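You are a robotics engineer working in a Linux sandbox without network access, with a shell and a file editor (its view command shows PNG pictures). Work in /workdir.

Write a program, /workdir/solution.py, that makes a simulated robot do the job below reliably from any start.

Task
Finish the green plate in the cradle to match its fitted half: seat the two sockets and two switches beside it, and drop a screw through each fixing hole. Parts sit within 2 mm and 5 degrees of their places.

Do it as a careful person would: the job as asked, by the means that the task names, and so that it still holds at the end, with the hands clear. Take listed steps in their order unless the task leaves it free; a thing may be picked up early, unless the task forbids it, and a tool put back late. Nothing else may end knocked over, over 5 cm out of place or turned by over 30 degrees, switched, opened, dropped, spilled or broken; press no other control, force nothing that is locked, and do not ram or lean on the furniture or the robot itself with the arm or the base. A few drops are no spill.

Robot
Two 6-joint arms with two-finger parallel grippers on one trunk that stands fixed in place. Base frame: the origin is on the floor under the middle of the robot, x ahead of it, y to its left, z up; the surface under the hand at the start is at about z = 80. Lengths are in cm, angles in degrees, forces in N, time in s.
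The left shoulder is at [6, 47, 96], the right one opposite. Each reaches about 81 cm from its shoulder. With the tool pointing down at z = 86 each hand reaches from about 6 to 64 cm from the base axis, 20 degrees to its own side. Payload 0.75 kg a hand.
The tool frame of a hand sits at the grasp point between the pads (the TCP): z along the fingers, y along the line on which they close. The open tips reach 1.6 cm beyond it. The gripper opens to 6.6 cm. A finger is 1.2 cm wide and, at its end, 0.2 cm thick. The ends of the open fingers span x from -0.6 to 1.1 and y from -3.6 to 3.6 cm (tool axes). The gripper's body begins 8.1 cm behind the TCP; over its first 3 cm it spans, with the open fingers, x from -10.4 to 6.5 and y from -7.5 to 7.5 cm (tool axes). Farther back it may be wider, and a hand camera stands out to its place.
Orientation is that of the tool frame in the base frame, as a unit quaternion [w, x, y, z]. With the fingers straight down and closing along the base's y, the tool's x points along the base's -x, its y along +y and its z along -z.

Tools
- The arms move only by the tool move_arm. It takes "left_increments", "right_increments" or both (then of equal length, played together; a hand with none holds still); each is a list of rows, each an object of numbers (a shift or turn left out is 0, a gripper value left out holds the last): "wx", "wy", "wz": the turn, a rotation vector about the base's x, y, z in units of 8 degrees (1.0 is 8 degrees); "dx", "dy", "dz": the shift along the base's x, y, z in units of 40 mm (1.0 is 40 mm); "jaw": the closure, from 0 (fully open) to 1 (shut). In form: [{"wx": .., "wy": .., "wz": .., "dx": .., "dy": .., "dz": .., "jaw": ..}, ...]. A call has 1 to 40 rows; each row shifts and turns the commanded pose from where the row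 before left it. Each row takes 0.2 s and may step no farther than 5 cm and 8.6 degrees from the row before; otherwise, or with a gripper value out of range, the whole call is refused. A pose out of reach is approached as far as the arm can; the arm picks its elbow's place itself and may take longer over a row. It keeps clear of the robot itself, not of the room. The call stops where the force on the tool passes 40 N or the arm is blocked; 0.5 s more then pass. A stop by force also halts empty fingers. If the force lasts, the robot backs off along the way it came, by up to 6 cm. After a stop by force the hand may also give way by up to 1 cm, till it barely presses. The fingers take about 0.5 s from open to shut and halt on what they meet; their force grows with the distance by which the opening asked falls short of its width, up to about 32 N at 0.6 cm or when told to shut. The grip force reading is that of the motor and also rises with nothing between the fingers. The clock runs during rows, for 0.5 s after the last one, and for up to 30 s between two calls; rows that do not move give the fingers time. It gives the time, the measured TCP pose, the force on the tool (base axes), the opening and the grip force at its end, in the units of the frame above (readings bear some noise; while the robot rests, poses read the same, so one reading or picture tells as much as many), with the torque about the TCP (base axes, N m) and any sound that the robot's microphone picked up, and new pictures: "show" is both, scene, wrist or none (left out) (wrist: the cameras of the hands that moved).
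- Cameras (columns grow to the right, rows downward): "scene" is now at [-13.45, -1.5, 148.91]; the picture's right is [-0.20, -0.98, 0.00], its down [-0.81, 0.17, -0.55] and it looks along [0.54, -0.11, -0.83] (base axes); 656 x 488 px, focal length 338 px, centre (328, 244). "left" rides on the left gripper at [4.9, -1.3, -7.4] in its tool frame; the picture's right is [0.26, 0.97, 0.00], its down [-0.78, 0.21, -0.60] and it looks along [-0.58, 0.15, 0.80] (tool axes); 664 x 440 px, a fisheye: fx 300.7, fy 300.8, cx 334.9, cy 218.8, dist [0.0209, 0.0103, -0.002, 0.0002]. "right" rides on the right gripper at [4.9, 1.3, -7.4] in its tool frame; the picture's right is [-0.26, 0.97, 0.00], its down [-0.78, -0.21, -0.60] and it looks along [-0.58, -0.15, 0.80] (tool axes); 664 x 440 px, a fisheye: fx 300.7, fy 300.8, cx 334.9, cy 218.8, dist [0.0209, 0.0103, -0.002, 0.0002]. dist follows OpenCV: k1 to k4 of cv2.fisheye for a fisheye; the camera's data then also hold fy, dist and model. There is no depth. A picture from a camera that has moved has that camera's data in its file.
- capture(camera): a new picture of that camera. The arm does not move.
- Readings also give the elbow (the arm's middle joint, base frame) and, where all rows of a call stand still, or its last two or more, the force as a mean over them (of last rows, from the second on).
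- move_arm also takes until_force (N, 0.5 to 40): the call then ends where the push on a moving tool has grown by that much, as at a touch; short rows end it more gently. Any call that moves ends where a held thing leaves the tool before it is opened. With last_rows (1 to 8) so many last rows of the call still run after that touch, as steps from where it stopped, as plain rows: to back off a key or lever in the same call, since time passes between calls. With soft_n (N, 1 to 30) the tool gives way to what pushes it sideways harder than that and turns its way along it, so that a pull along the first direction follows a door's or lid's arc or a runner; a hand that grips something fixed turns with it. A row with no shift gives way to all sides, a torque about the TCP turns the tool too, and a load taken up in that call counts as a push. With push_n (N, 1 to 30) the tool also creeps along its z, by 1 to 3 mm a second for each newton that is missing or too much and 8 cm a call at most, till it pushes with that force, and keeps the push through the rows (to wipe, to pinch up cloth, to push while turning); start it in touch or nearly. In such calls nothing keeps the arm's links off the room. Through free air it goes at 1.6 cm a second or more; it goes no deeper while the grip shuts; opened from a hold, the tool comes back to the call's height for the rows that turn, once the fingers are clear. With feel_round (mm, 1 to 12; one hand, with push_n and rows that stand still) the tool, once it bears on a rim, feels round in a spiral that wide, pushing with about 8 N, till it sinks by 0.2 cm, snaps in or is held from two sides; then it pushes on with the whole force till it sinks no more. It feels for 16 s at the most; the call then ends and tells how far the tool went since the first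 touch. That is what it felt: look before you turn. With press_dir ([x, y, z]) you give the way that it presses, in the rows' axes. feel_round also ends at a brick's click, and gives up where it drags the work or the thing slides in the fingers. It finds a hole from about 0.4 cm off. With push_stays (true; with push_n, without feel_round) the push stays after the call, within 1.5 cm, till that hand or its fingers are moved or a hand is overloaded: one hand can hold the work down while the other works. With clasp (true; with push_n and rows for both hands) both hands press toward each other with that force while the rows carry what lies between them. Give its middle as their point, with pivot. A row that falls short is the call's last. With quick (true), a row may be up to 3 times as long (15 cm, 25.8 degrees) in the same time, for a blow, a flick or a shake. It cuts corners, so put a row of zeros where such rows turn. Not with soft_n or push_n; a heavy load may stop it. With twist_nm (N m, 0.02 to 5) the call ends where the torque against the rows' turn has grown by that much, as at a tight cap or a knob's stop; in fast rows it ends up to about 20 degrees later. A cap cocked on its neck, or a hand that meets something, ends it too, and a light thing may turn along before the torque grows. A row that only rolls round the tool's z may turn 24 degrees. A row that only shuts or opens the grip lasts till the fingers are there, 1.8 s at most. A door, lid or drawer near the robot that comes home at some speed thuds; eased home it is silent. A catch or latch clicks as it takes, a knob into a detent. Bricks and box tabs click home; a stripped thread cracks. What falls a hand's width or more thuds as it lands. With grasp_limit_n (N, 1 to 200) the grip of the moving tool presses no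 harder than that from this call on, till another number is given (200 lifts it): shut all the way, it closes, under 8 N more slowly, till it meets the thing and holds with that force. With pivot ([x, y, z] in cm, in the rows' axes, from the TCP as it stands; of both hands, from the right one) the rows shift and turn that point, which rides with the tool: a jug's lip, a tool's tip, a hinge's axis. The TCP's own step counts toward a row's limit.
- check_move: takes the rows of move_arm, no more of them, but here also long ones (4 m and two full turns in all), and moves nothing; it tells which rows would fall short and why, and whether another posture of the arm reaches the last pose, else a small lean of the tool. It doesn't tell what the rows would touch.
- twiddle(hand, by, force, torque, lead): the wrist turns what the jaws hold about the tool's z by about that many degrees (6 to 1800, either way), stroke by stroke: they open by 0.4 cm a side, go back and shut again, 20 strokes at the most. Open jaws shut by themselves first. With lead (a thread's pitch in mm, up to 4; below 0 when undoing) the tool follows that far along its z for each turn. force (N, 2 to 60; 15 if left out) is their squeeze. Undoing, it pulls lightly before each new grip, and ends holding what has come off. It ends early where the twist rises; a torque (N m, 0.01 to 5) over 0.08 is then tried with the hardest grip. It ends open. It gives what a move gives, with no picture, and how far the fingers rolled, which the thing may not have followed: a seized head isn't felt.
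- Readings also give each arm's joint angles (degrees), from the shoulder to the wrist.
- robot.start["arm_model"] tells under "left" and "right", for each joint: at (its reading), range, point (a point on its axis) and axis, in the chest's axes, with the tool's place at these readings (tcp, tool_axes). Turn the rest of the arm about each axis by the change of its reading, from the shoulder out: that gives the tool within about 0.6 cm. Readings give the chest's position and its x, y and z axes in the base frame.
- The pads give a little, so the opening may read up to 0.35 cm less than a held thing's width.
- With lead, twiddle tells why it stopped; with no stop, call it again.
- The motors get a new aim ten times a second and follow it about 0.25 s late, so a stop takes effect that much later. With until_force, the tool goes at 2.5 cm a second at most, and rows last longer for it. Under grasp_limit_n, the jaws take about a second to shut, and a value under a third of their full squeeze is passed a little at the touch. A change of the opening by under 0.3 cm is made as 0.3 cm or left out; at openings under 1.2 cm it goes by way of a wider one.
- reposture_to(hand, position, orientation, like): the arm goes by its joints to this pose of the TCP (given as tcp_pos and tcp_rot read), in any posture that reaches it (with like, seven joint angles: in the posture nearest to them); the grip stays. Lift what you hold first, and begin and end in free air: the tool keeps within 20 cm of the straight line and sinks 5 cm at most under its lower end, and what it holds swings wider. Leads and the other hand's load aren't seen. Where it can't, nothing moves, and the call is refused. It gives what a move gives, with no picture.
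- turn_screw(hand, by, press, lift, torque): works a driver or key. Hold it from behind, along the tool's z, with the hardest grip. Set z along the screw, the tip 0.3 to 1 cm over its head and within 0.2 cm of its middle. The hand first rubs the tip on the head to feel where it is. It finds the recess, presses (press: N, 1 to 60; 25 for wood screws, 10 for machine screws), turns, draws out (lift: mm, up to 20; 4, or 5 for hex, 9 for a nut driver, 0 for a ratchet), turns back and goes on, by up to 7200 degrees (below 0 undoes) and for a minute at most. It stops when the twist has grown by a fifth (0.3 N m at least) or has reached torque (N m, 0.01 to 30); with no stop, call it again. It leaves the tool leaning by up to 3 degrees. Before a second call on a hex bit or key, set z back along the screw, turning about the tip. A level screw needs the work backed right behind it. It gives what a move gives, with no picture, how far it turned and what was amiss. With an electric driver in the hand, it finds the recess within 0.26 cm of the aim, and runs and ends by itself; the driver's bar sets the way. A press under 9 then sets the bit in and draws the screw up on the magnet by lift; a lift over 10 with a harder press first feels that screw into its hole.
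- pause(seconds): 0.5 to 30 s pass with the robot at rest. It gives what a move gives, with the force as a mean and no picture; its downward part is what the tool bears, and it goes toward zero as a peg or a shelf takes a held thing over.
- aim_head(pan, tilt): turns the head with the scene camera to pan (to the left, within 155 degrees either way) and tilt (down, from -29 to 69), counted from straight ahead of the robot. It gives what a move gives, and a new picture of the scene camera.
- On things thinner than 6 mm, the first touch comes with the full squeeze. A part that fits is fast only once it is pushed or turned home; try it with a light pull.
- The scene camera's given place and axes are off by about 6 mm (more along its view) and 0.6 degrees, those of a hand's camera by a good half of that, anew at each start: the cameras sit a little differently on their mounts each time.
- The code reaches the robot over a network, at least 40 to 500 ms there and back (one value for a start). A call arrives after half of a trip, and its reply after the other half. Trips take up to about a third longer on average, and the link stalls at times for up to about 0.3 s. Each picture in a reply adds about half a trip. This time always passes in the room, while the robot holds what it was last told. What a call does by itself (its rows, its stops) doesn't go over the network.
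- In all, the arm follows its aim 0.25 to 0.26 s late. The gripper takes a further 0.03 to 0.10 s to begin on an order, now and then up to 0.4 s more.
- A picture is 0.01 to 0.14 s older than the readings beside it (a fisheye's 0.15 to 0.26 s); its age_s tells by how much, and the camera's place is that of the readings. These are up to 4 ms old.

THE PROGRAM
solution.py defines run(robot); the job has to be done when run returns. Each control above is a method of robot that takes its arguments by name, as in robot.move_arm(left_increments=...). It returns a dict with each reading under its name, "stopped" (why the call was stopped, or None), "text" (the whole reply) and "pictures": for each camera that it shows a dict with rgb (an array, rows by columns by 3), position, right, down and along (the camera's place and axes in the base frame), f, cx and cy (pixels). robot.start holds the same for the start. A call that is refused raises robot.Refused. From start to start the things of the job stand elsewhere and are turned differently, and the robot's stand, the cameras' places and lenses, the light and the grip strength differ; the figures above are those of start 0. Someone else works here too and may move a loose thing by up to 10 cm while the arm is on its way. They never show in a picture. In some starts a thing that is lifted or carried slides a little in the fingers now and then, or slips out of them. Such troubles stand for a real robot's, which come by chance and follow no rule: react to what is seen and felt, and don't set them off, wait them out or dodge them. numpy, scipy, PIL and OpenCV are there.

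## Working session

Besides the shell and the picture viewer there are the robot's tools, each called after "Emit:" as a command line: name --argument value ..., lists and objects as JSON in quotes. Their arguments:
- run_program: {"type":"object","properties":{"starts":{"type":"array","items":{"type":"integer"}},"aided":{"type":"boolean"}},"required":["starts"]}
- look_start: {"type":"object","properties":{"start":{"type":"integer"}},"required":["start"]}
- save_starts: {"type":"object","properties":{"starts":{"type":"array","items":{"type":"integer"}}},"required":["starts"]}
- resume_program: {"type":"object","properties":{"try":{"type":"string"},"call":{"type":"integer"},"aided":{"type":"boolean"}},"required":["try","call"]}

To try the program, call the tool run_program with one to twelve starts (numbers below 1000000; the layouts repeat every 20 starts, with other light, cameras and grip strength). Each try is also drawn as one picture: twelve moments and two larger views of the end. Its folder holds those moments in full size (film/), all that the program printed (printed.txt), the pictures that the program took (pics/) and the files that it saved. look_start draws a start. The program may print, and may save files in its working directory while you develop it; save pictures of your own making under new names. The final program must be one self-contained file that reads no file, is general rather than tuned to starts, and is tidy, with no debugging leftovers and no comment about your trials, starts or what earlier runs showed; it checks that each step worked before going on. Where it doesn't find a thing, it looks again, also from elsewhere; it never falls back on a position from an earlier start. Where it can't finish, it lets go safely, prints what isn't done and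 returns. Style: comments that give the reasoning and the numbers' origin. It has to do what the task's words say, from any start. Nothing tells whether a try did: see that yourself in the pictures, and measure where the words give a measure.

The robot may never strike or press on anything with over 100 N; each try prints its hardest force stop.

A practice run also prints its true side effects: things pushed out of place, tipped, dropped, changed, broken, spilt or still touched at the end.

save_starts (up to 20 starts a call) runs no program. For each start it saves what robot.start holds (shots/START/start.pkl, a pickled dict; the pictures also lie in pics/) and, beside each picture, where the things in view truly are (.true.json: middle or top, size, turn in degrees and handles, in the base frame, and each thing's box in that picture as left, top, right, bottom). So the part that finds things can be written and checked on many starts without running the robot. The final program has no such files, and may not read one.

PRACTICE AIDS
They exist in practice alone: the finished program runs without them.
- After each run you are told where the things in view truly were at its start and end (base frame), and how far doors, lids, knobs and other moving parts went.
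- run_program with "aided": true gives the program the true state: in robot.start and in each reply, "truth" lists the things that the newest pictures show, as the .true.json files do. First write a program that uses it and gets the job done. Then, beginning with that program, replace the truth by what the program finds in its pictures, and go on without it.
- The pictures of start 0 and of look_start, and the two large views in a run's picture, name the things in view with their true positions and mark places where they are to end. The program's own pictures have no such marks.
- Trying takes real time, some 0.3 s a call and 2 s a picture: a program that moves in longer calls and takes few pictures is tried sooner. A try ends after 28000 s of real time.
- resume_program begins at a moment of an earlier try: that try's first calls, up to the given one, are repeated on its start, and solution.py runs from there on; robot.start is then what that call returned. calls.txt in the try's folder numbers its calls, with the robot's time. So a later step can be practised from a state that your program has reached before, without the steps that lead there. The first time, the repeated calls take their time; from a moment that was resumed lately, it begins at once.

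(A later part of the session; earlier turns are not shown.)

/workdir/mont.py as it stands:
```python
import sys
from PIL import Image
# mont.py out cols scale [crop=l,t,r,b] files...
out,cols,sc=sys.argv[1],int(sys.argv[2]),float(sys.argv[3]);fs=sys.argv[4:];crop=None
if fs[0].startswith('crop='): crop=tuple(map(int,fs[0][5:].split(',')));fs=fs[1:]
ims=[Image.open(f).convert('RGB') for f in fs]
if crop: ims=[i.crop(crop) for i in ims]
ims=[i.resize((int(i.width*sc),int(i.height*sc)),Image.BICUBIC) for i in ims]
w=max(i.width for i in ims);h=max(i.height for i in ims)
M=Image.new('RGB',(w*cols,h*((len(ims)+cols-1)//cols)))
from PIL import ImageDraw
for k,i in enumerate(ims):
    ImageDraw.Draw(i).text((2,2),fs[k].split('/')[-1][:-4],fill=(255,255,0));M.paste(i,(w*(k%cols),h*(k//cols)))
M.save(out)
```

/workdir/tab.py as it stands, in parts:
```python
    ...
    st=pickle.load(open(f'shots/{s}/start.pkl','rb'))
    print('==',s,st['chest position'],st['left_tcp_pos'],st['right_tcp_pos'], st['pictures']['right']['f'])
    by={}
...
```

View /workdir/m.png

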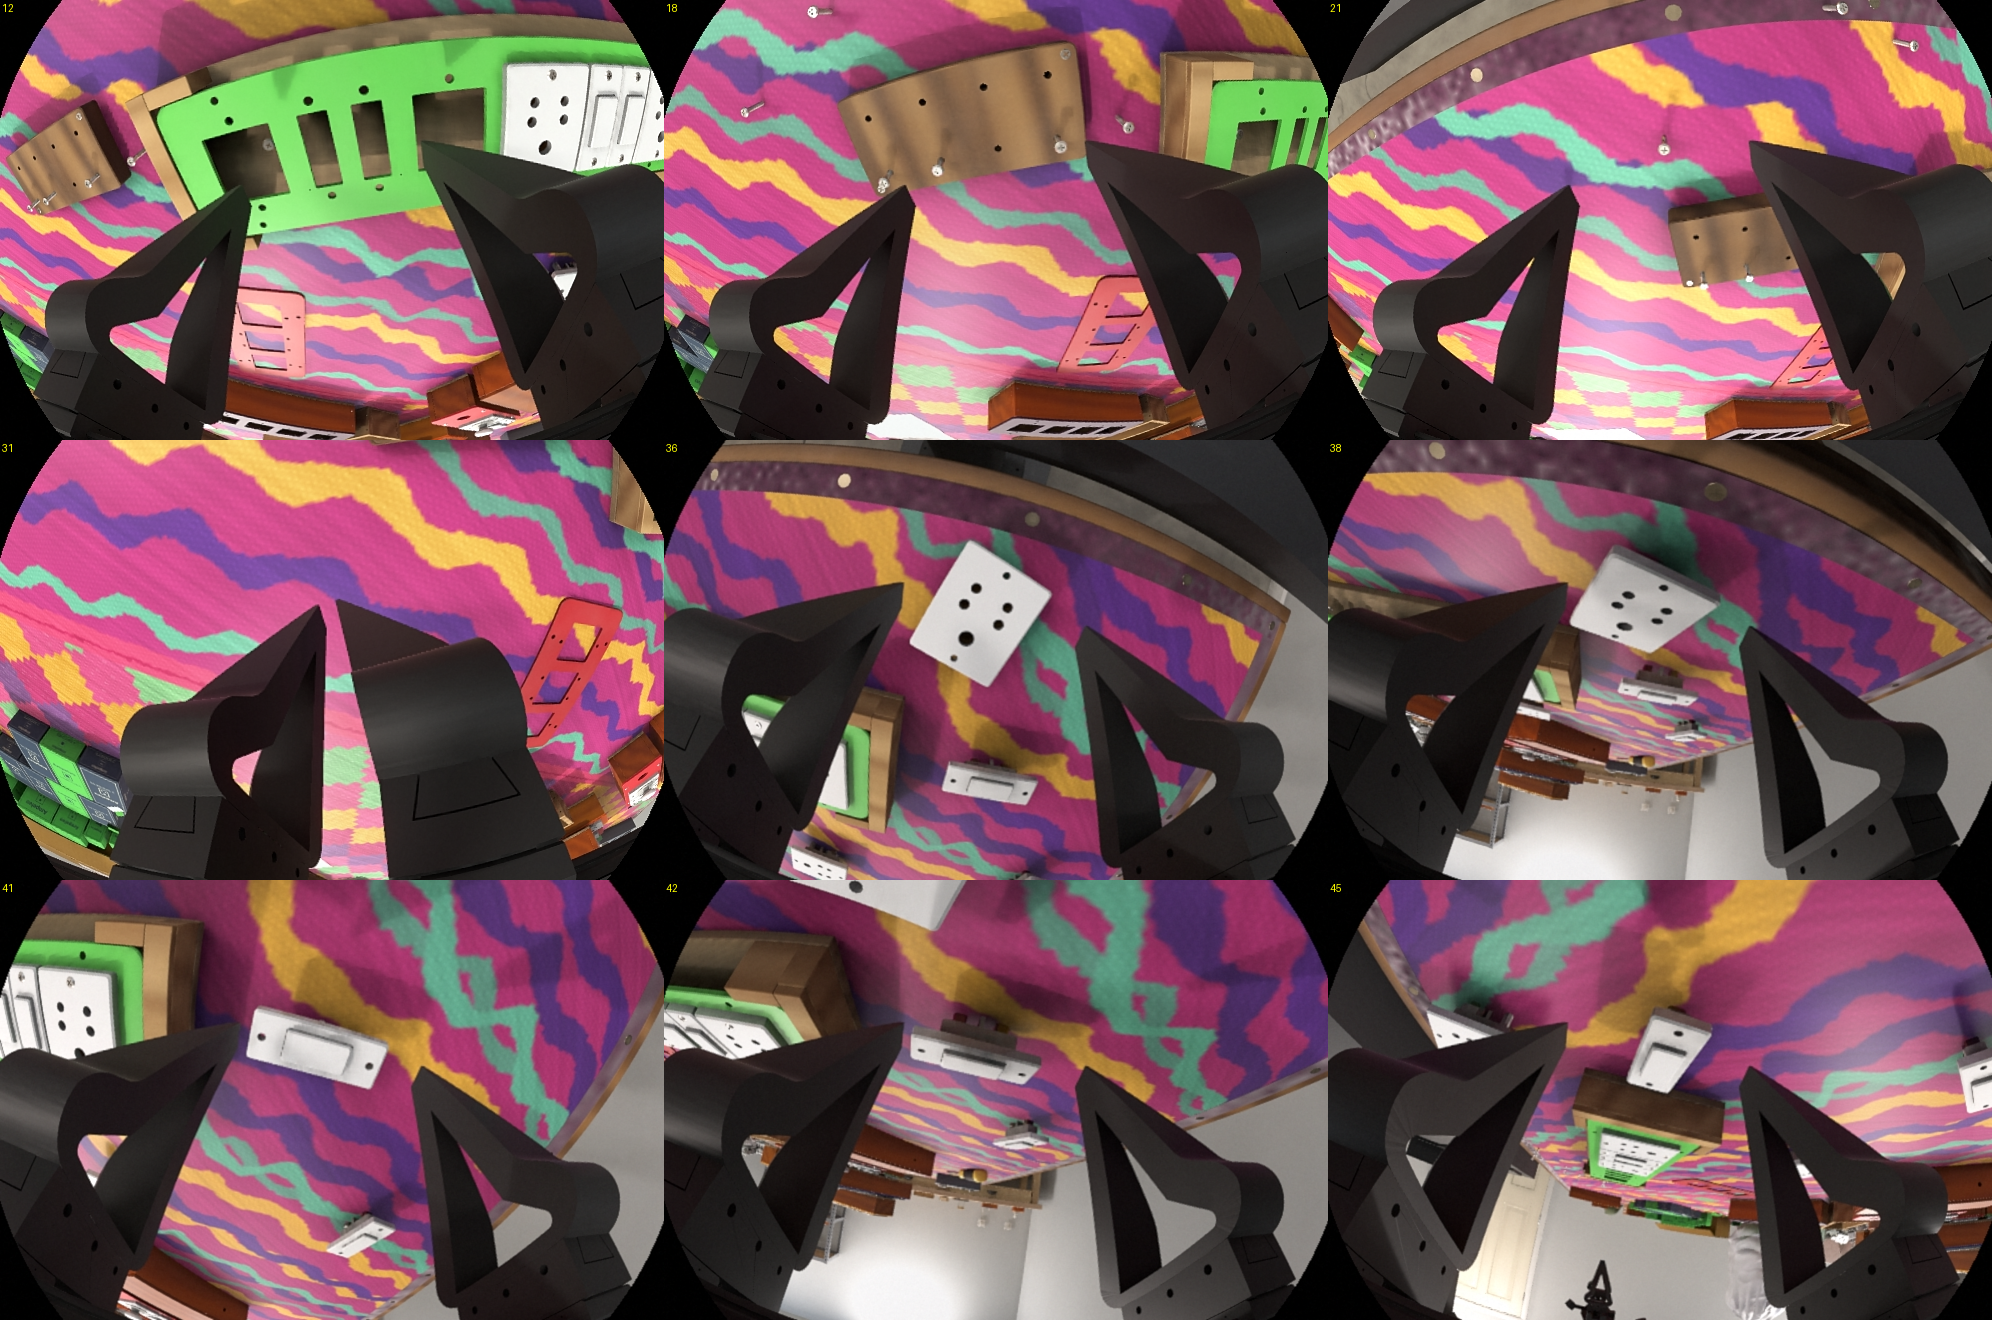

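```bash
cd /workdir; python3 mont.py m.png 2 1.3 cal/{47,49,51,55}.png
```

```text
(no output)
```

View /workdir/m.png

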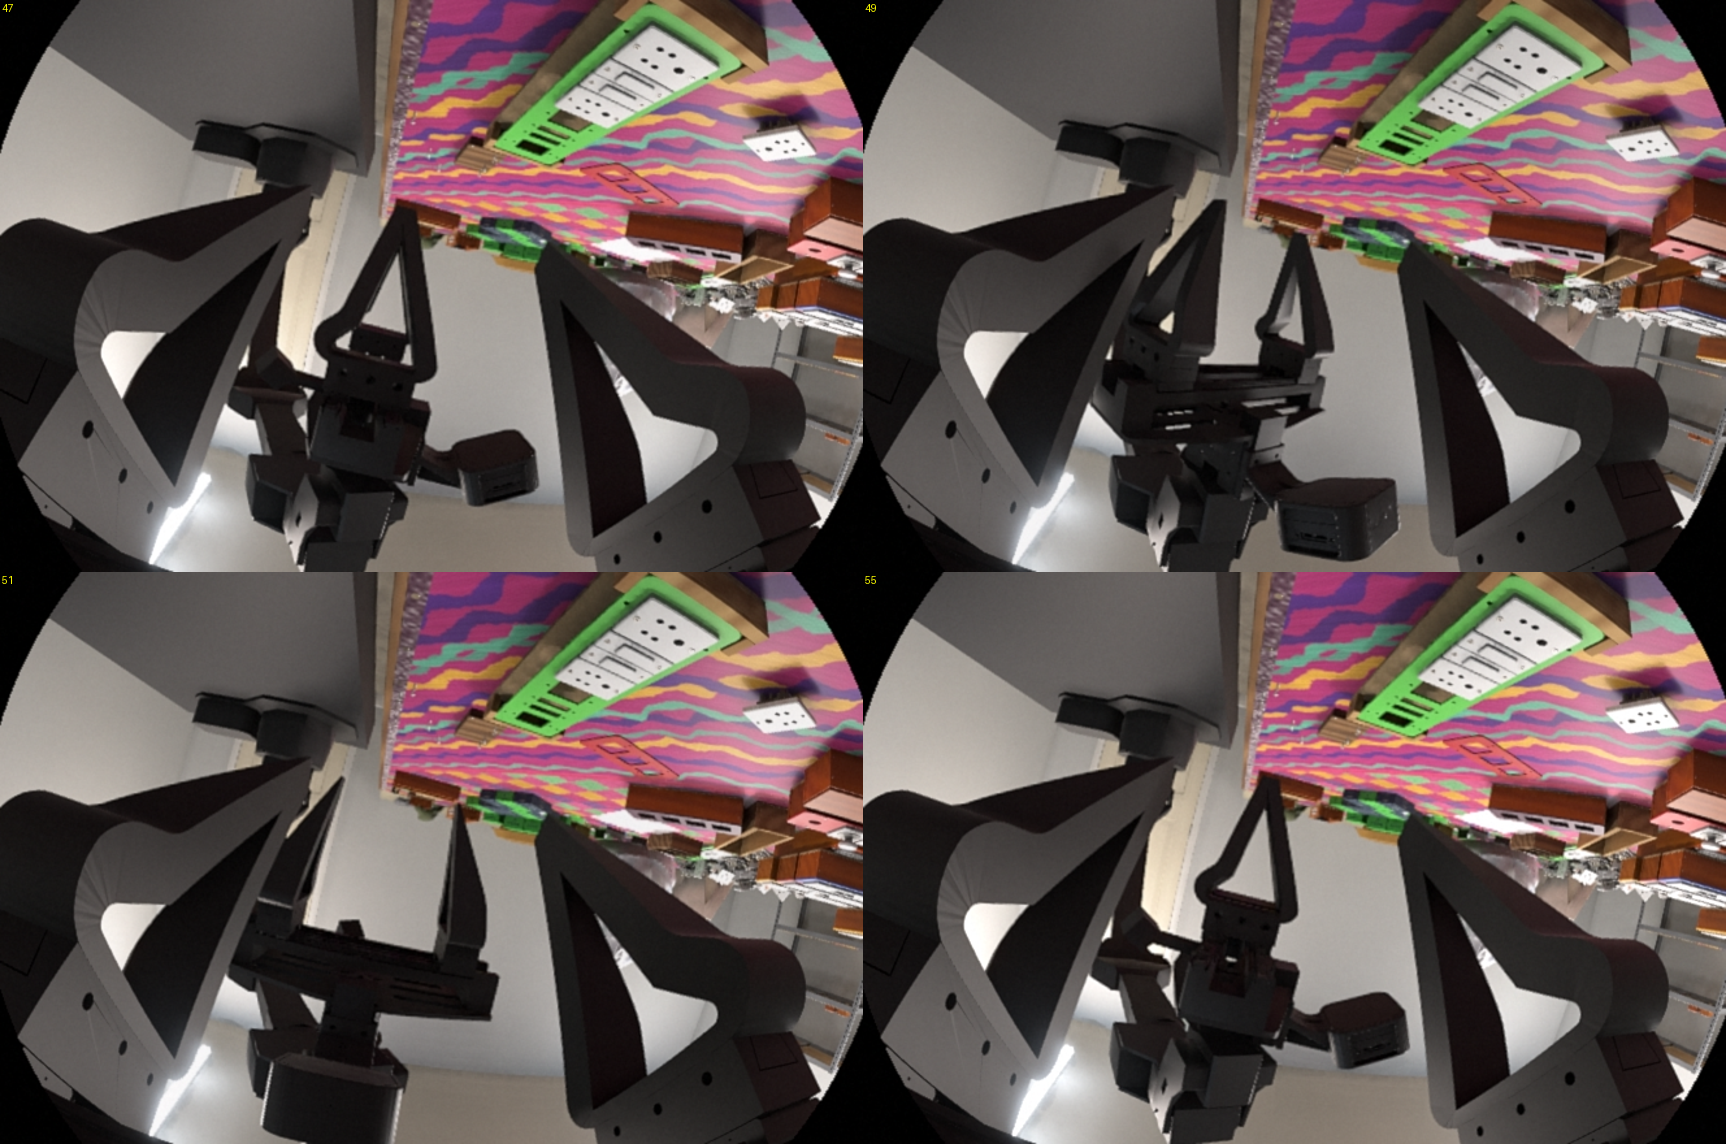

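```bash
cd /workdir; mkdir -p src; cat > src/a_head.py <<'E'
import cv2
import numpy as np
from scipy.spatial.transform import Rotation

# Lengths are in cm. A pose is a 4 x 4 matrix. "World" is the base frame as the
# cameras see it; the arms' readings lie up to 1 cm and 6 degrees off it.
TABLE = 80.0
X, Y, Z = np.eye(3)
E
cat > src/b_geom.py <<'E'


# ---------------------------------------------------------------- geometry

def unit(v):
    return v / np.linalg.norm(v, axis=-1, keepdims=True)


def turn(axis, degrees):
    return cv2.Rodrigues(np.radians(degrees) * unit(np.array(axis, float)))[0]


def rotvec(R):
    return Rotation.from_matrix(R).as_rotvec()


def angle(a, b):
    """Degrees between two directions."""
    return np.degrees(np.arccos(np.clip(unit(a) @ unit(b), -1, 1)))


def pose(R=None, p=(0, 0, 0)):
    T = np.eye(4)
    if R is not None:
        T[:3, :3] = R
    T[:3, 3] = p
    return T


def inv(T):
    return pose(T[:3, :3].T, -T[:3, :3].T @ T[:3, 3])


def apply(T, points):
    return np.asarray(points) @ T[:3, :3].T + T[:3, 3]


def shifted(T, by):
    return pose(T[:3, :3], T[:3, 3] + by)


def nudged(T, d):
    """T shifted by d[:3] and turned about its own origin by the rotation vector d[3:]."""
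    return pose(cv2.Rodrigues(np.array(d[3:6], float))[0] @ T[:3, :3], T[:3, 3] + d[:3])


def between(A, B):
    """The six numbers d with nudged(A, d) = B."""
    return np.r_[B[:3, 3] - A[:3, 3], rotvec(B[:3, :3] @ A[:3, :3].T)]


def yaw_of(T):
    return np.degrees(np.arctan2(T[1, 0], T[0, 0]))


def motion_matrix(arms):
    """How points at these arms from a pose's origin move with nudged(): n x 3 x 6."""
    J = np.zeros((len(arms), 3, 6))
    J[:, :, :3] = np.eye(3)
    for k, axis in enumerate(np.eye(3)):
        J[:, :, 3 + k] = np.cross(axis, arms)
    return J


# ---------------------------------------------------------------- pictures

def blur(image, sigma):
    return cv2.GaussianBlur(image, (0, 0), sigma)


def disc(radius):
    return cv2.getStructuringElement(cv2.MORPH_ELLIPSE, (2 * radius + 1,) * 2)


def grown(mask, radius):
    return cv2.dilate(mask.astype(np.uint8), disc(radius)) > 0


def sample(image, uv):
    """The image's values at the pixels uv (n x 2 or n x m x 2), 0 outside it."""
    uv = np.asarray(uv, np.float32)
    if uv.ndim == 2:
        return sample(image, uv[None])[0]
    return cv2.remap(image, uv, None, cv2.INTER_LINEAR, borderValue=0)


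class Lens:
    """Pixels to directions in the camera's frame and back, pinhole or OpenCV fisheye."""

    def __init__(self, picture):
        self.f = np.array([picture["f"], picture.get("fy", picture["f"])])
        self.centre = np.array([picture["cx"], picture["cy"]])
        self.theta = np.linspace(0, 1.5, 3000)
        if picture.get("model") == "fisheye":
            self.radius = self.theta * np.polyval([*picture["dist"][::-1], 1], self.theta ** 2)
        else:
            self.radius = np.tan(self.theta)
        rows, columns = picture["rgb"].shape[:2]
        self.pixels = np.dstack(np.meshgrid(np.arange(columns), np.arange(rows))).astype(float)
        self.all_rays = self.rays(self.pixels)

    def rays(self, uv):
        xy = (np.asarray(uv, float) - self.centre) / self.f
        r = np.hypot(xy[..., 0], xy[..., 1]) + 1e-12
        theta = np.interp(r, self.radius, self.theta)
        return np.concatenate([xy * (np.sin(theta) / r)[..., None], np.cos(theta)[..., None]], -1)

    def project(self, points):
        r = np.hypot(points[..., 0], points[..., 1]) + 1e-12
        radius = np.interp(np.arctan2(r, points[..., 2]), self.theta, self.radius)
        return points[..., :2] * (radius / r)[..., None] * self.f + self.centre


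class View:
    """A picture and the pose T of its camera in the world."""

    def __init__(self, picture, lens):
        self.lens = lens
        self.rgb = np.asarray(picture["rgb"], np.float32)
        axes = np.array([picture["right"], picture["down"], picture["along"]], float).T
        self.read = pose(Rotation.from_matrix(axes).as_matrix(), picture["position"])
        self.T = self.read.copy()

    @property
    def eye(self):
        return self.T[:3, 3]

    def project(self, points):
        return self.lens.project(apply(inv(self.T), points))

    def rays(self, uv):
        return self.lens.rays(uv) @ self.T[:3, :3].T

    def meet(self, rays, z):
        """Where world rays from the camera meet the level z; far off if they miss it."""
        return self.eye + rays * ((z - self.eye[2]) / np.minimum(rays[..., 2:], -1e-3))

    def on_level(self, uv, z):
        return self.meet(self.rays(uv), z)

    def ground(self, step=1):
        """The table point behind every step-th pixel."""
        return self.meet(self.lens.all_rays[::step, ::step] @ self.T[:3, :3].T, TABLE)

    def gain(self, points):
        """Pixels moved per cm that each point moves in the world: n x 2 x 3."""
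        uv = self.project(points)
        return np.stack([(self.project(points + 0.01 * a) - uv) / 0.01 for a in np.eye(3)], -1)
E
cat > src/c_cloth.py <<'E'


# ---------------------------------------------------------------- the cloth as a map

def cloth_pattern(view):
    """A picture's stripe pattern and where it shows cloth.

    The pattern is a ratio of colours, so shadows and exposure drop out; all stripes come
    out higher than the magenta ground. Cloth is what is coloured, not dark like the
    fingers, not green like the plate, and near some magenta.
    """
    r, g, b = cv2.split(blur(view.rgb, 0.7))
    total = r + g + b + 20
    high, low = np.maximum(np.maximum(r, g), b), np.minimum(np.minimum(r, g), b)
    magenta = (r - g > 0.1 * total) & (b - g > 0.03 * total) & (r > 60)
    level = np.median(r[magenta]) if magenta.any() else 255
    other = (high < 0.33 * level) | (high - low < 0.15 * high) | (g - np.maximum(r, b) > 0.13 * total)
    other = cv2.morphologyEx(other.astype(np.uint8), cv2.MORPH_OPEN, disc(2))
    near = cv2.distanceTransform((~magenta).astype(np.uint8), cv2.DIST_L2, 3) < 14
    return (0.7 * g - r) / total, (near & ~grown(other, 4)).astype(np.float32)


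def search_blocks(a, a_ok, b, b_ok, size, reach):
    """Where blocks of a lie in b, by correlation: their centres and their shifts."""
    def detail(image, ok):
        return (image - blur(image * ok, 8) / (blur(ok, 8) + 1e-3)) * ok
    a, b = detail(a, a_ok), np.pad(detail(b, b_ok), reach)
    centres, shifts = [], []
    for v in range(0, a.shape[0] - size + 1, size // 2):
        for u in range(0, a.shape[1] - size + 1, size // 2):
            block = np.s_[v:v + size, u:u + size]
            if a_ok[block].mean() < 0.6 or b_ok[block].mean() < 0.4 or a[block].std() < 0.012:
                continue
            score = cv2.matchTemplate(b[v:v + size + 2 * reach, u:u + size + 2 * reach],
                                      a[block], cv2.TM_CCOEFF_NORMED)
            _, best, _, at = cv2.minMaxLoc(score)
            if best > 0.6:
                centres.append((u + size / 2, v + size / 2))
                shifts.append(np.subtract(at, reach))
    return np.reshape(centres, (-1, 2)).astype(float), np.reshape(shifts, (-1, 2)).astype(float)


def flow_blocks(a, b, ok, size, sigma):
    """The same for shifts of about a pixel, from the gradients. Each block has its own
    gain and offset, and comes with a 2 x 2 weight, as a stripe tells little along itself."""
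    cover = blur(ok, sigma)
    a, b = blur(a * ok, sigma) / (cover + 1e-4), blur(b * ok, sigma) / (cover + 1e-4)
    rows, columns = a.shape[0] // size, a.shape[1] // size

    def blocks(image):
        image = image[:rows * size, :columns * size].reshape(rows, size, columns, size)
        return image.transpose(0, 2, 1, 3).reshape(rows * columns, -1)
    w = blocks((cover > 0.9).astype(np.float32))
    keep = w.mean(1) > 0.4
    w = w[keep]
    count = w.sum(1)
    layers = [a, b, cv2.Scharr(b, -1, 1, 0) / 32, cv2.Scharr(b, -1, 0, 1) / 32]
    layers = np.stack([blocks(layer)[keep] for layer in layers], 1)
    layers = (layers - (layers * w[:, None]).sum(2, keepdims=True) / count[:, None, None]) * w[:, None]
    M = (layers @ layers.transpose(0, 2, 1)).astype(float) / count[:, None, None]
    x = np.linalg.solve(M[:, 1:, 1:] + 1e-7 * np.eye(3), M[:, 1:, :1])[..., 0]
    left = M[:, 0, 0] - (x * M[:, 1:, 0]).sum(1)
    good = (x[:, 0] > 0.25) & (x[:, 0] < 4) & (left < 0.2 * M[:, 0, 0]) & (M[:, 0, 0] > 0.012 ** 2)
    x, M, left = x[good], M[good], left[good]
    weight = M[:, 2:, 2:] * (x[:, 0] ** 2 / (left + 0.01 * M[:, 0, 0]))[:, None, None] * 4
    v, u = np.divmod(np.flatnonzero(keep)[good], columns)
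    return np.c_[u, v] * size + (size - 1) / 2, x[:, 1:] / x[:, :1], weight


def softened(errors, weights, scale):
    """Weights lowered for matches that lie far off (Cauchy), and the matches' misfits."""
    misfit = np.einsum("ni,nij,nj->n", errors, weights, errors)
    return weights / (1 + misfit / scale ** 2)[:, None, None], misfit


def resect(view, uv, points, weights, guess, scales):
    """Moves the view's camera till the world points fall on their pixels. The guess
    holds it loosely (1 cm, 3 degrees) where the points leave it free."""
    prior = np.diag([1, 1, 1, 400, 400, 400.0])
    for scale in scales:
        errors = uv - view.project(points)
        J = -view.gain(points) @ motion_matrix(points - view.eye)
        W, misfit = softened(errors, weights, scale)
        JW = J.transpose(0, 2, 1) @ W
        H = (JW @ J).sum(0) + prior
        pull = (JW @ errors[..., None]).sum(0)[:, 0] + prior @ between(view.T, guess)
        view.T = nudged(view.T, np.linalg.solve(H, pull))
    return H, misfit


class Cloth:
    """A map of the tablecloth, made anew in each run from the hands' own pictures.

    Matching a picture with it gives the camera's true pose, which the readings do not.
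    """
    CELL = 0.06                      # about a pixel of the survey pictures
    CORNER = np.array([10.0, -85.0])  # covers all that the two hands reach
    SHAPE = (2400, 1150)

    def __init__(self):
        self.views = []
        self.clear()

    def clear(self):
        self.sum = np.zeros(self.SHAPE, np.float32)
        self.weight = np.zeros(self.SHAPE, np.float32)

    def paint(self, view):
        """Blends a picture in; near, steep views count most, and the rims fade out."""
        reach = 1.5 * (view.eye[2] - TABLE)
        low = np.maximum((view.eye[:2] - reach - self.CORNER) / self.CELL, 0).astype(int)
        high = np.minimum((view.eye[:2] + reach - self.CORNER) / self.CELL, self.SHAPE[::-1]).astype(int)
        xy = np.dstack(np.meshgrid(*map(np.arange, low, high))) * self.CELL + self.CORNER
        points = np.dstack([xy, np.full(xy.shape[:2], TABLE)])
        uv = view.project(points)
        inside = np.pad(view.is_cloth[1:-1, 1:-1].astype(np.uint8), 1)
        fade = np.minimum(cv2.distanceTransform(inside, cv2.DIST_L2, 3) / 15, 1) ** 2
        distance = np.linalg.norm(points - view.eye, axis=-1)
        height = view.eye[2] - TABLE
        weight = sample(fade, uv) * (20 * height / distance ** 2) ** 4
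        weight *= np.clip((1.8 - distance / height) / 0.2, 0, 1)
        window = np.s_[low[1]:high[1], low[0]:high[0]]
        self.sum[window] += weight * sample(view.pattern, uv)
        self.weight[window] += weight

    def add(self, view):
        self.views.append(view)
        self.paint(view)

    def expected(self, view, step):
        """The map as this view should see it, and where that is known."""
        ground = view.ground(step)
        at = (ground[..., :2] - self.CORNER) / self.CELL
        weight = sample(self.weight, at)
        steep = np.linalg.norm(ground - view.eye, axis=-1) < 3.5 * (view.eye[2] - TABLE)
        return sample(self.sum, at) / (weight + 1e-9), ((weight > 1e-3) & steep).astype(np.float32)

    def locate(self, view, reach=48):
        """Corrects view.T, which may be `reach` pixels off. Tells whether that is sure."""
        guess = view.T
        half, half_ok = blur(view.pattern, 0.8)[::2, ::2], view.is_cloth[::2, ::2]
        for pixels in ([reach // 2] if reach > 12 else []) + [6]:
            at, shift = search_blocks(half, half_ok, *self.expected(view, 2), 32, pixels)
            if len(at) < 6:
                view.T = guess
                return False
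            uv, points = 2 * at, view.on_level(2 * (at + shift), TABLE)
            agree = self.consensus(view, uv, points)
            resect(view, uv[agree], points[agree], np.tile(np.eye(2) / 9, (agree.sum(), 1, 1)), guess, (9, 2, 1))
        for step, size, sigma in ((2, 16, 1.5), (2, 16, 0.8), (1, 28, 1.3)):
            seen, known = self.expected(view, step)
            a, ok = (half, half_ok) if step == 2 else (view.pattern, view.is_cloth)
            at, shift, weights = flow_blocks(a, seen, ok * known, size, sigma)
            if len(at) < 10:
                view.T = guess
                return False
            points = view.on_level(step * (at + shift), TABLE)
            H, misfit = resect(view, step * at, points, weights / step ** 2, guess, (4, 2, 1.5))
        view.blocks, view.share = int((misfit < 4).sum()), (misfit < 4).mean()
        view.doubt = np.sqrt(np.trace(np.linalg.inv(H)[:3, :3]))
        if view.blocks < 10 or view.share < 0.55:
            view.T = guess
            return False
        return True

    @staticmethod
    def consensus(view, uv, points):
        """The largest set of matches that one small move of the camera explains (RANSAC)."""
        errors = uv - view.project(points)
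        J = -view.gain(points) @ motion_matrix(points - view.eye)
        picks = np.random.default_rng(0).integers(len(uv), size=(400, 3))
        A, e = J[picks].reshape(-1, 6, 6), errors[picks].reshape(-1, 6, 1)
        At = A.transpose(0, 2, 1)
        moves = np.linalg.solve(At @ A + 4 * np.diag([1, 1, 1, 400, 400, 400]), At @ e)[..., 0]
        off = np.linalg.norm(np.einsum("nij,mj->mni", J, moves) - errors, axis=-1)
        return off[np.argmin(np.minimum(off, 6).sum(1))] < 6

    def adjust(self):
        """Fits all the map's pictures to each other (bundle adjustment), which takes out
        the drift and slant that adding them one by one leaves."""
        views = self.views
        for sigma in (1.5, 0.8):
            pairs = []
            for i, a in enumerate(views):
                ground = a.ground(2)
                half = blur(a.pattern, 0.8)[::2, ::2]
                for j, b in enumerate(views):
                    if i == j or np.linalg.norm(a.eye - b.eye) > 32:
                        continue
                    uv = b.project(ground)
                    ok = a.is_cloth[::2, ::2] * (sample(b.is_cloth, uv) > 0.99)
                    for view in (a, b):
                        ok = ok * (np.linalg.norm(ground - view.eye, axis=-1) < 2 * (view.eye[2] - TABLE))
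                    at, shift, weights = flow_blocks(half, sample(blur(b.pattern, 0.8), uv), ok, 16, sigma)
                    if len(at) > 5:
                        pairs.append((i, j, 2 * at, b.project(a.on_level(2 * (at + shift), TABLE)), weights / 4))
            for scale in (4, 2, 1.5, 1.5):
                H, pull = np.zeros((6 * len(views),) * 2), np.zeros(6 * len(views))
                for i, view in enumerate(views):
                    own = np.arange(6 * i, 6 * i + 6)
                    H[own, own] = [1, 1, 1, 100, 100, 100]
                    pull[own] = H[own, own] * between(view.T, view.read)
                for i, j, uv, uv_other, weights in pairs:
                    a, b = views[i], views[j]
                    points = b.on_level(uv_other, TABLE)
                    errors, gain, ray = uv - a.project(points), a.gain(points), points - b.eye
                    slide = np.eye(3) - (ray / ray[:, 2:])[:, :, None] * Z
                    J = np.concatenate([-gain @ motion_matrix(points - a.eye),
                                        gain @ slide @ motion_matrix(ray)], 2)
                    JW = J.transpose(0, 2, 1) @ softened(errors, weights, scale)[0]
                    both = np.r_[6 * i:6 * i + 6, 6 * j:6 * j + 6]
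                    H[np.ix_(both, both)] += (JW @ J).sum(0)
                    pull[both] += (JW @ errors[..., None]).sum(0)[:, 0]
                for view, move in zip(views, np.linalg.solve(H, pull).reshape(-1, 6)):
                    view.T = nudged(view.T, move)
        self.pairs = pairs

    def repaint(self):
        self.clear()
        for view in self.views:
            self.paint(view)
E
cat > lib.py <<'E'
import glob,pickle,time,sys,os
for _f in sorted(glob.glob('/workdir/src/*.py')): exec(compile(open(_f).read(),_f,'exec'))
np.set_printoptions(precision=3,suppress=True,linewidth=200)
def save(n,im): cv2.imwrite(n,np.clip(im,0,255).astype(np.uint8)[...,::-1] if im.ndim==3 else np.clip(im,0,255).astype(np.uint8))
def d6(d): return np.r_[d[:3],np.degrees(d[3:])].round(2)
def ortho(v,x0,x1,y0,y1,z,c):
    g=np.dstack(np.meshgrid(np.arange(y0,y1,c),np.arange(x0,x1,c)))
    return sample(v.rgb,v.project(np.dstack([g[...,1],g[...,0],np.full(g.shape[:2],z)])))
E
cat > t.py <<'E'
from lib import *
L=pickle.load(open('runs/006_start0/log.pkl','rb'))[:47]
lens={s:Lens([d for d in L if d['side']==s][0]['pictures'][s]) for s in ('left','right')}
V=[]
for d in L:
    v=View(d['pictures'][d['side']],lens[d['side']]);v.pattern,v.is_cloth=cloth_pattern(v);V.append(v)
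C=Cloth();t=time.time()
C.add(V[0])
for i in [1,2,3,4,5,35,33,34]:
    ok=C.locate(V[i],70);print(i,ok,d6(between(V[i].read,V[i].T)),getattr(V[i],'blocks',0),getattr(V[i],'share',0))
    if ok: C.add(V[i])
    if i in (1,2): C.adjust();C.repaint()
print(time.time()-t);C.adjust();print(time.time()-t);C.repaint();print(time.time()-t)
E=np.concatenate([uv-C.views[i].project(C.views[j].on_level(u2,80)) for i,j,uv,u2,w in C.pairs]);print(len(E),np.median(np.abs(E),0))
for i,v in enumerate(V):
    T=v.T;v.T=v.read;t=time.time();ok=C.locate(v,70)
    print(i,ok,d6(between(v.read,v.T)),getattr(v,'blocks',0),'%.2f %.3f %.2fs'%(getattr(v,'share',0),getattr(v,'doubt',0),time.time()-t),d6(between(T,v.T)) if v in C.views else '')
pickle.dump([v.T for v in V],open('cal/T.pkl','wb'))
m=(C.sum/(C.weight+1e-9)+.45)*450*(C.weight>1e-3)
save('m.png',cv2.resize(m.T,None,fx=.7,fy=.7,interpolation=cv2.INTER_AREA))
E
python3 t.py
```

```text
1 True [-0.41  0.21 -0.02  0.03  0.16  0.1 ] 119 1.0
2 True [-0.58  0.36  0.11 -0.37  0.32  0.55] 104 0.9719626168224299
3 True [-0.55  0.42  0.15 -0.17  0.67  1.21] 120 1.0
4 True [-0.81  0.17  0.15 -0.2   0.72  1.05] 122 0.953125
5 True [-0.43 -0.1   0.1  -0.46  0.44  1.03] 139 0.9652777777777778
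35 True [ 0.76 -0.05  0.41 -1.23  1.44 -1.6 ] 72 0.972972972972973
33 True [ 1.   -0.22  0.29 -1.4   1.22 -1.56] 103 1.0
34 True [ 0.74 -0.44  0.2  -1.43  1.08 -1.83] 114 0.991304347826087
2.8857192993164062
3.6712255477905273
4.806360483169556
2492 [0.164 0.13 ]
0 True [ 0.01 -0.15 -0.01 -0.65 -0.16  2.26] 158 0.99 0.016 0.09s [ 0.01 -0.   -0.    0.    0.01 -0.  ]
1 True [-0.01  0.01  0.12 -0.57  0.1   2.38] 162 1.00 0.017 0.09s [ 0.01  0.    0.   -0.    0.01 -0.  ]
2 True [-0.    0.12  0.18 -0.47  0.34  2.48] 171 0.99 0.018 0.10s [ 0.    0.    0.   -0.    0.01 -0.01]
3 True [-0.04  0.29  0.26 -0.25  0.71  2.43] 161 0.98 0.019 0.10s [-0. -0. -0. -0.  0. -0.]
4 True [-0.25  0.3   0.25 -0.26  0.73  2.3 ] 158 0.99 0.019 0.10s [-0.   -0.    0.    0.01 -0.    0.  ]
5 True [-0.21  0.09  0.17 -0.54  0.4   2.28] 163 0.99 0.020 0.10s [ 0.    0.01  0.   -0.01  0.   -0.01]
6 True [-0.09 -0.1   0.15 -0.58  0.12  2.51] 141 0.96 0.016 0.09s 
7 True [-0.1  -0.19  0.03 -1.03 -0.06  2.48] 130 0.96 0.014 0.09s 
8 True [ 0.02 -0.33  0.2  -1.26  0.2   2.32] 135 0.98 0.014 0.09s 
9 True [ 0.22 -0.51  0.27 -1.45  0.2   2.4 ] 120 0.96 0.016 0.09s 
10 True [ 0.19 -0.49  0.19 -1.41  0.16  2.69] 115 0.93 0.015 0.09s 
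11 True [-0.07 -0.4   0.14 -1.37  0.04  2.67] 134 0.99 0.014 0.10s 
12 True [-0.21 -0.14  0.07 -1.32 -0.04  2.67] 99 0.98 0.016 0.08s 
13 True [-0.04  0.15 -0.05 -1.5  -0.15  2.74] 113 0.94 0.019 0.09s 
14 True [ 0.31  0.15 -0.05 -1.38 -0.03  3.05] 108 0.97 0.019 0.09s 
15 True [ 0.18  0.1  -0.05 -1.4  -0.71  2.64] 94 0.90 0.021 0.09s 
16 True [ 0.14  0.51  0.   -1.26  0.3   2.72] 130 0.94 0.018 0.10s 
17 True [-0.13  0.43  0.11 -1.19  0.4   2.78] 130 0.92 0.019 0.10s 
18 True [-0.27  0.11  0.19 -1.07  0.44  2.83] 151 0.97 0.014 0.10s 
19 True [-0.02  0.15  0.33 -0.1   0.58  2.57] 166 0.94 0.015 0.10s 
20 True [-0.17  0.22  0.22 -0.98  0.59  2.78] 163 0.96 0.013 0.11s 
21 True [-0.16  0.22  0.22 -0.98  0.57  2.84] 146 0.92 0.013 0.11s 
22 True [-0.25  0.31  0.29 -0.64  0.8   2.85] 165 0.90 0.013 0.12s 
23 True [-0.01 -0.03  0.35 -0.66  0.92  2.89] 127 0.91 0.018 0.10s 
24 True [-0.34  0.38  0.08 -1.34  0.76  2.84] 135 0.89 0.015 0.10s 
25 True [-0.22  0.34  0.24 -0.75  0.84  2.72] 165 0.98 0.016 0.10s 
26 True [-0.43  0.27  0.24 -0.84  0.77  2.7 ] 144 0.89 0.015 0.11s 
27 True [-0.4   0.32  0.2  -0.85  0.74  2.71] 146 0.90 0.015 0.10s 
28 True [-0.4   0.29  0.22 -0.85  0.76  2.71] 141 0.92 0.016 0.10s 
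29 True [-0.4   0.29  0.23 -0.84  0.75  2.71] 141 0.92 0.016 0.10s 
30 True [-0.42  0.28  0.23 -0.83  0.74  2.73] 144 0.89 0.016 0.10s 
31 True [-0.42  0.3   0.21 -0.85  0.74  2.7 ] 141 0.90 0.017 0.10s 
32 True [-0.41  0.3   0.22 -0.85  0.75  2.7 ] 142 0.89 0.020 0.11s 
33 True [ 0.26 -0.27  0.28 -1.44  1.19 -0.34] 134 0.99 0.022 0.09s [ 0.    0.    0.    0.    0.01 -0.  ]
34 True [ 0.02 -0.23  0.2  -1.49  1.05 -0.59] 135 1.00 0.020 0.09s [ 0. -0.  0.  0.  0. -0.]
35 True [ 0.24 -0.14  0.41 -1.29  1.4  -0.38] 129 1.00 0.019 0.09s [-0.01  0.   -0.   -0.01 -0.03  0.  ]
36 True [ 0.28 -0.26  0.48 -1.05  1.4  -0.05] 107 0.97 0.019 0.09s 
37 True [ 0.33 -0.06  0.26 -0.69  1.2   0.  ] 99 0.88 0.020 0.08s 
38 True [ 0.07 -0.13  0.03 -0.07  1.22  0.38] 72 0.95 0.025 0.07s 
39 True [ 0.11 -0.26  0.3  -0.86  1.36 -0.05] 143 0.97 0.015 0.09s 
40 True [ 0.14 -0.25  0.4  -1.29  1.19 -0.18] 158 0.97 0.014 0.09s 
41 True [ 0.03 -0.31  0.28 -0.97  1.18 -0.02] 140 0.90 0.014 0.09s 
42 True [ 0.02 -0.22 -0.04 -0.17  1.12  0.43] 70 0.74 0.020 0.07s 
43 True [ 0.23 -0.1   0.15 -0.92  1.04 -0.13] 148 0.95 0.014 0.10s 
44 True [ 0.54 -0.15  0.08 -0.91  0.88 -0.07] 122 0.97 0.014 0.09s 
45 True [ 0.71 -0.21 -0.04 -1.02  0.24  0.23] 82 0.89 0.022 0.08s 
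46 True [ 0.74 -0.18 -0.14 -1.07  0.42  0.02] 74 0.99 0.041 0.07s 
```

View /workdir/m.png

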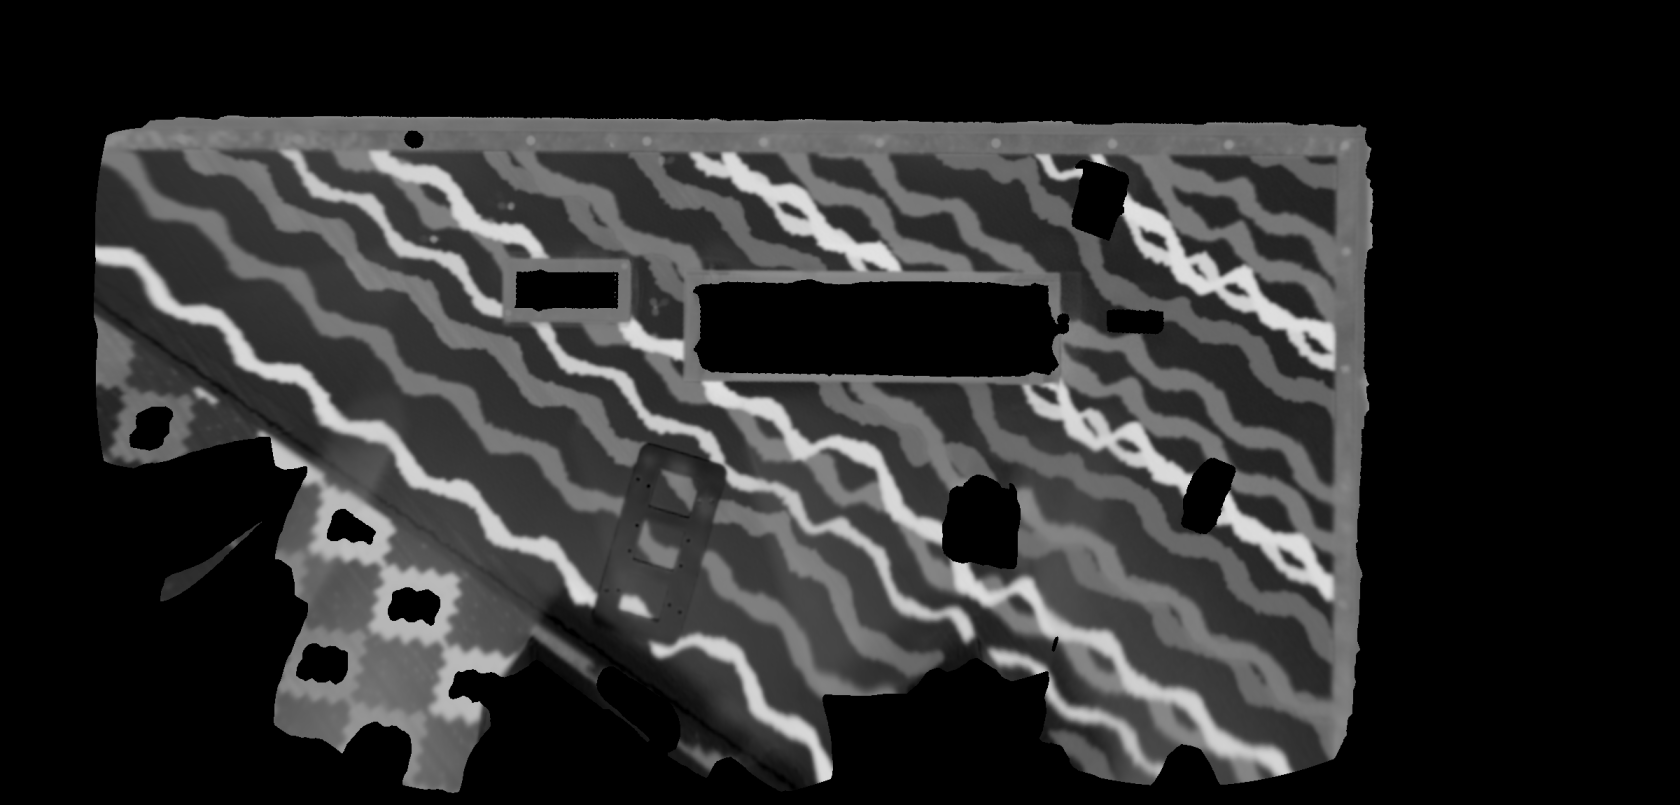

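```bash
cd /workdir; cat >> lib.py <<'E'
def cal(n=47):
    L=pickle.load(open('runs/006_start0/log.pkl','rb'))[:n]
    lens={s:Lens([d for d in L if d['side']==s][0]['pictures'][s]) for s in ('left','right')}
    V=[]
    for d,T in zip(L,pickle.load(open('cal/T.pkl','rb'))):
        v=View(d['pictures'][d['side']],lens[d['side']]);v.T=T;v.d=d;v.pattern,v.is_cloth=cloth_pattern(v);V.append(v)
    return V
def grid(im,x0,y0,c,step=1):
    im=np.ascontiguousarray(im)
    for k in range(-100,100,step):
        u=int(round((k-y0)/c));v=int(round((k-x0)/c))
        if 0<=u<im.shape[1]: im[:8,u]=0;cv2.putText(im,str(k),(u+2,18),0,.35,(0,0,0))
        if 0<=v<im.shape[0]: im[v,:8]=0;cv2.putText(im,str(k),(9,v+4),0,.35,(0,0,0))
    return im
E
cat > t.py <<'E'
from lib import *
V=cal()
# plate from the green mask; bring the world to the true plate pose
def rect(v,z):
    o=ortho(v,28,48,-30,10,z,.03);g=(o[...,1]-np.maximum(o[...,0],o[...,2]))/(o.sum(2)+20)>.13
    n,l,s,_=cv2.connectedComponentsWithStats(cv2.morphologyEx(g.astype(np.uint8),cv2.MORPH_OPEN,disc(4)))
    P=np.argwhere(np.isin(l,[i for i in range(1,n) if s[i,4]>3000]))*.03+[28,-30]
    return cv2.minAreaRect(P.astype(np.float32))
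for z in (82.4,82.6,82.8):
    for i in (0,1,7): print(z,i,rect(V[i],z))
c,_,a=rect(V[0],82.6);a=(a+45)%90-45
G=pose(None,[37.8,-10,0])@inv(pose(turn(Z,a),[*c,0]))
for v in V: v.T=G@v.T
pickle.dump([v.T for v in V],open('cal/T.pkl','wb'))
save('m.png',np.vstack([grid(ortho(V[6],31,45,-28,8,82.6,.02),31-37.8,-18,.02),grid(ortho(V[7],31,45,-28,8,83.2,.02),31-37.8,-18,.02)]))
E
python3 t.py
```

```text
82.4 0 ((37.98278045654297, -10.35546875), (30.52374839782715, 7.827123641967773), 89.50055694580078)
82.4 1 ((37.959999084472656, -10.184999465942383), (30.450000762939453, 7.9199981689453125), 90.0)
82.4 7 ((38.03093338012695, -10.363006591796875), (30.796348571777344, 7.896347999572754), 89.56704711914062)
82.6 0 ((37.9520263671875, -10.321572303771973), (30.233129501342773, 7.766190528869629), 89.49552154541016)
82.6 1 ((37.915000915527344, -10.229999542236328), (30.18000030517578, 7.8300018310546875), 90.0)
82.6 7 ((37.97520065307617, -10.33890438079834), (30.388425827026367, 7.784696102142334), 89.5615234375)
82.8 0 ((37.90059280395508, -10.302631378173828), (29.961624145507812, 7.691254615783691), 89.5615234375)
82.8 1 ((37.88499450683594, -10.275001525878906), (7.7699995040893555, 29.909996032714844), 0.0)
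82.8 7 ((37.937355041503906, -10.31333065032959), (29.978912353515625, 7.676916599273682), 89.62794494628906)
```

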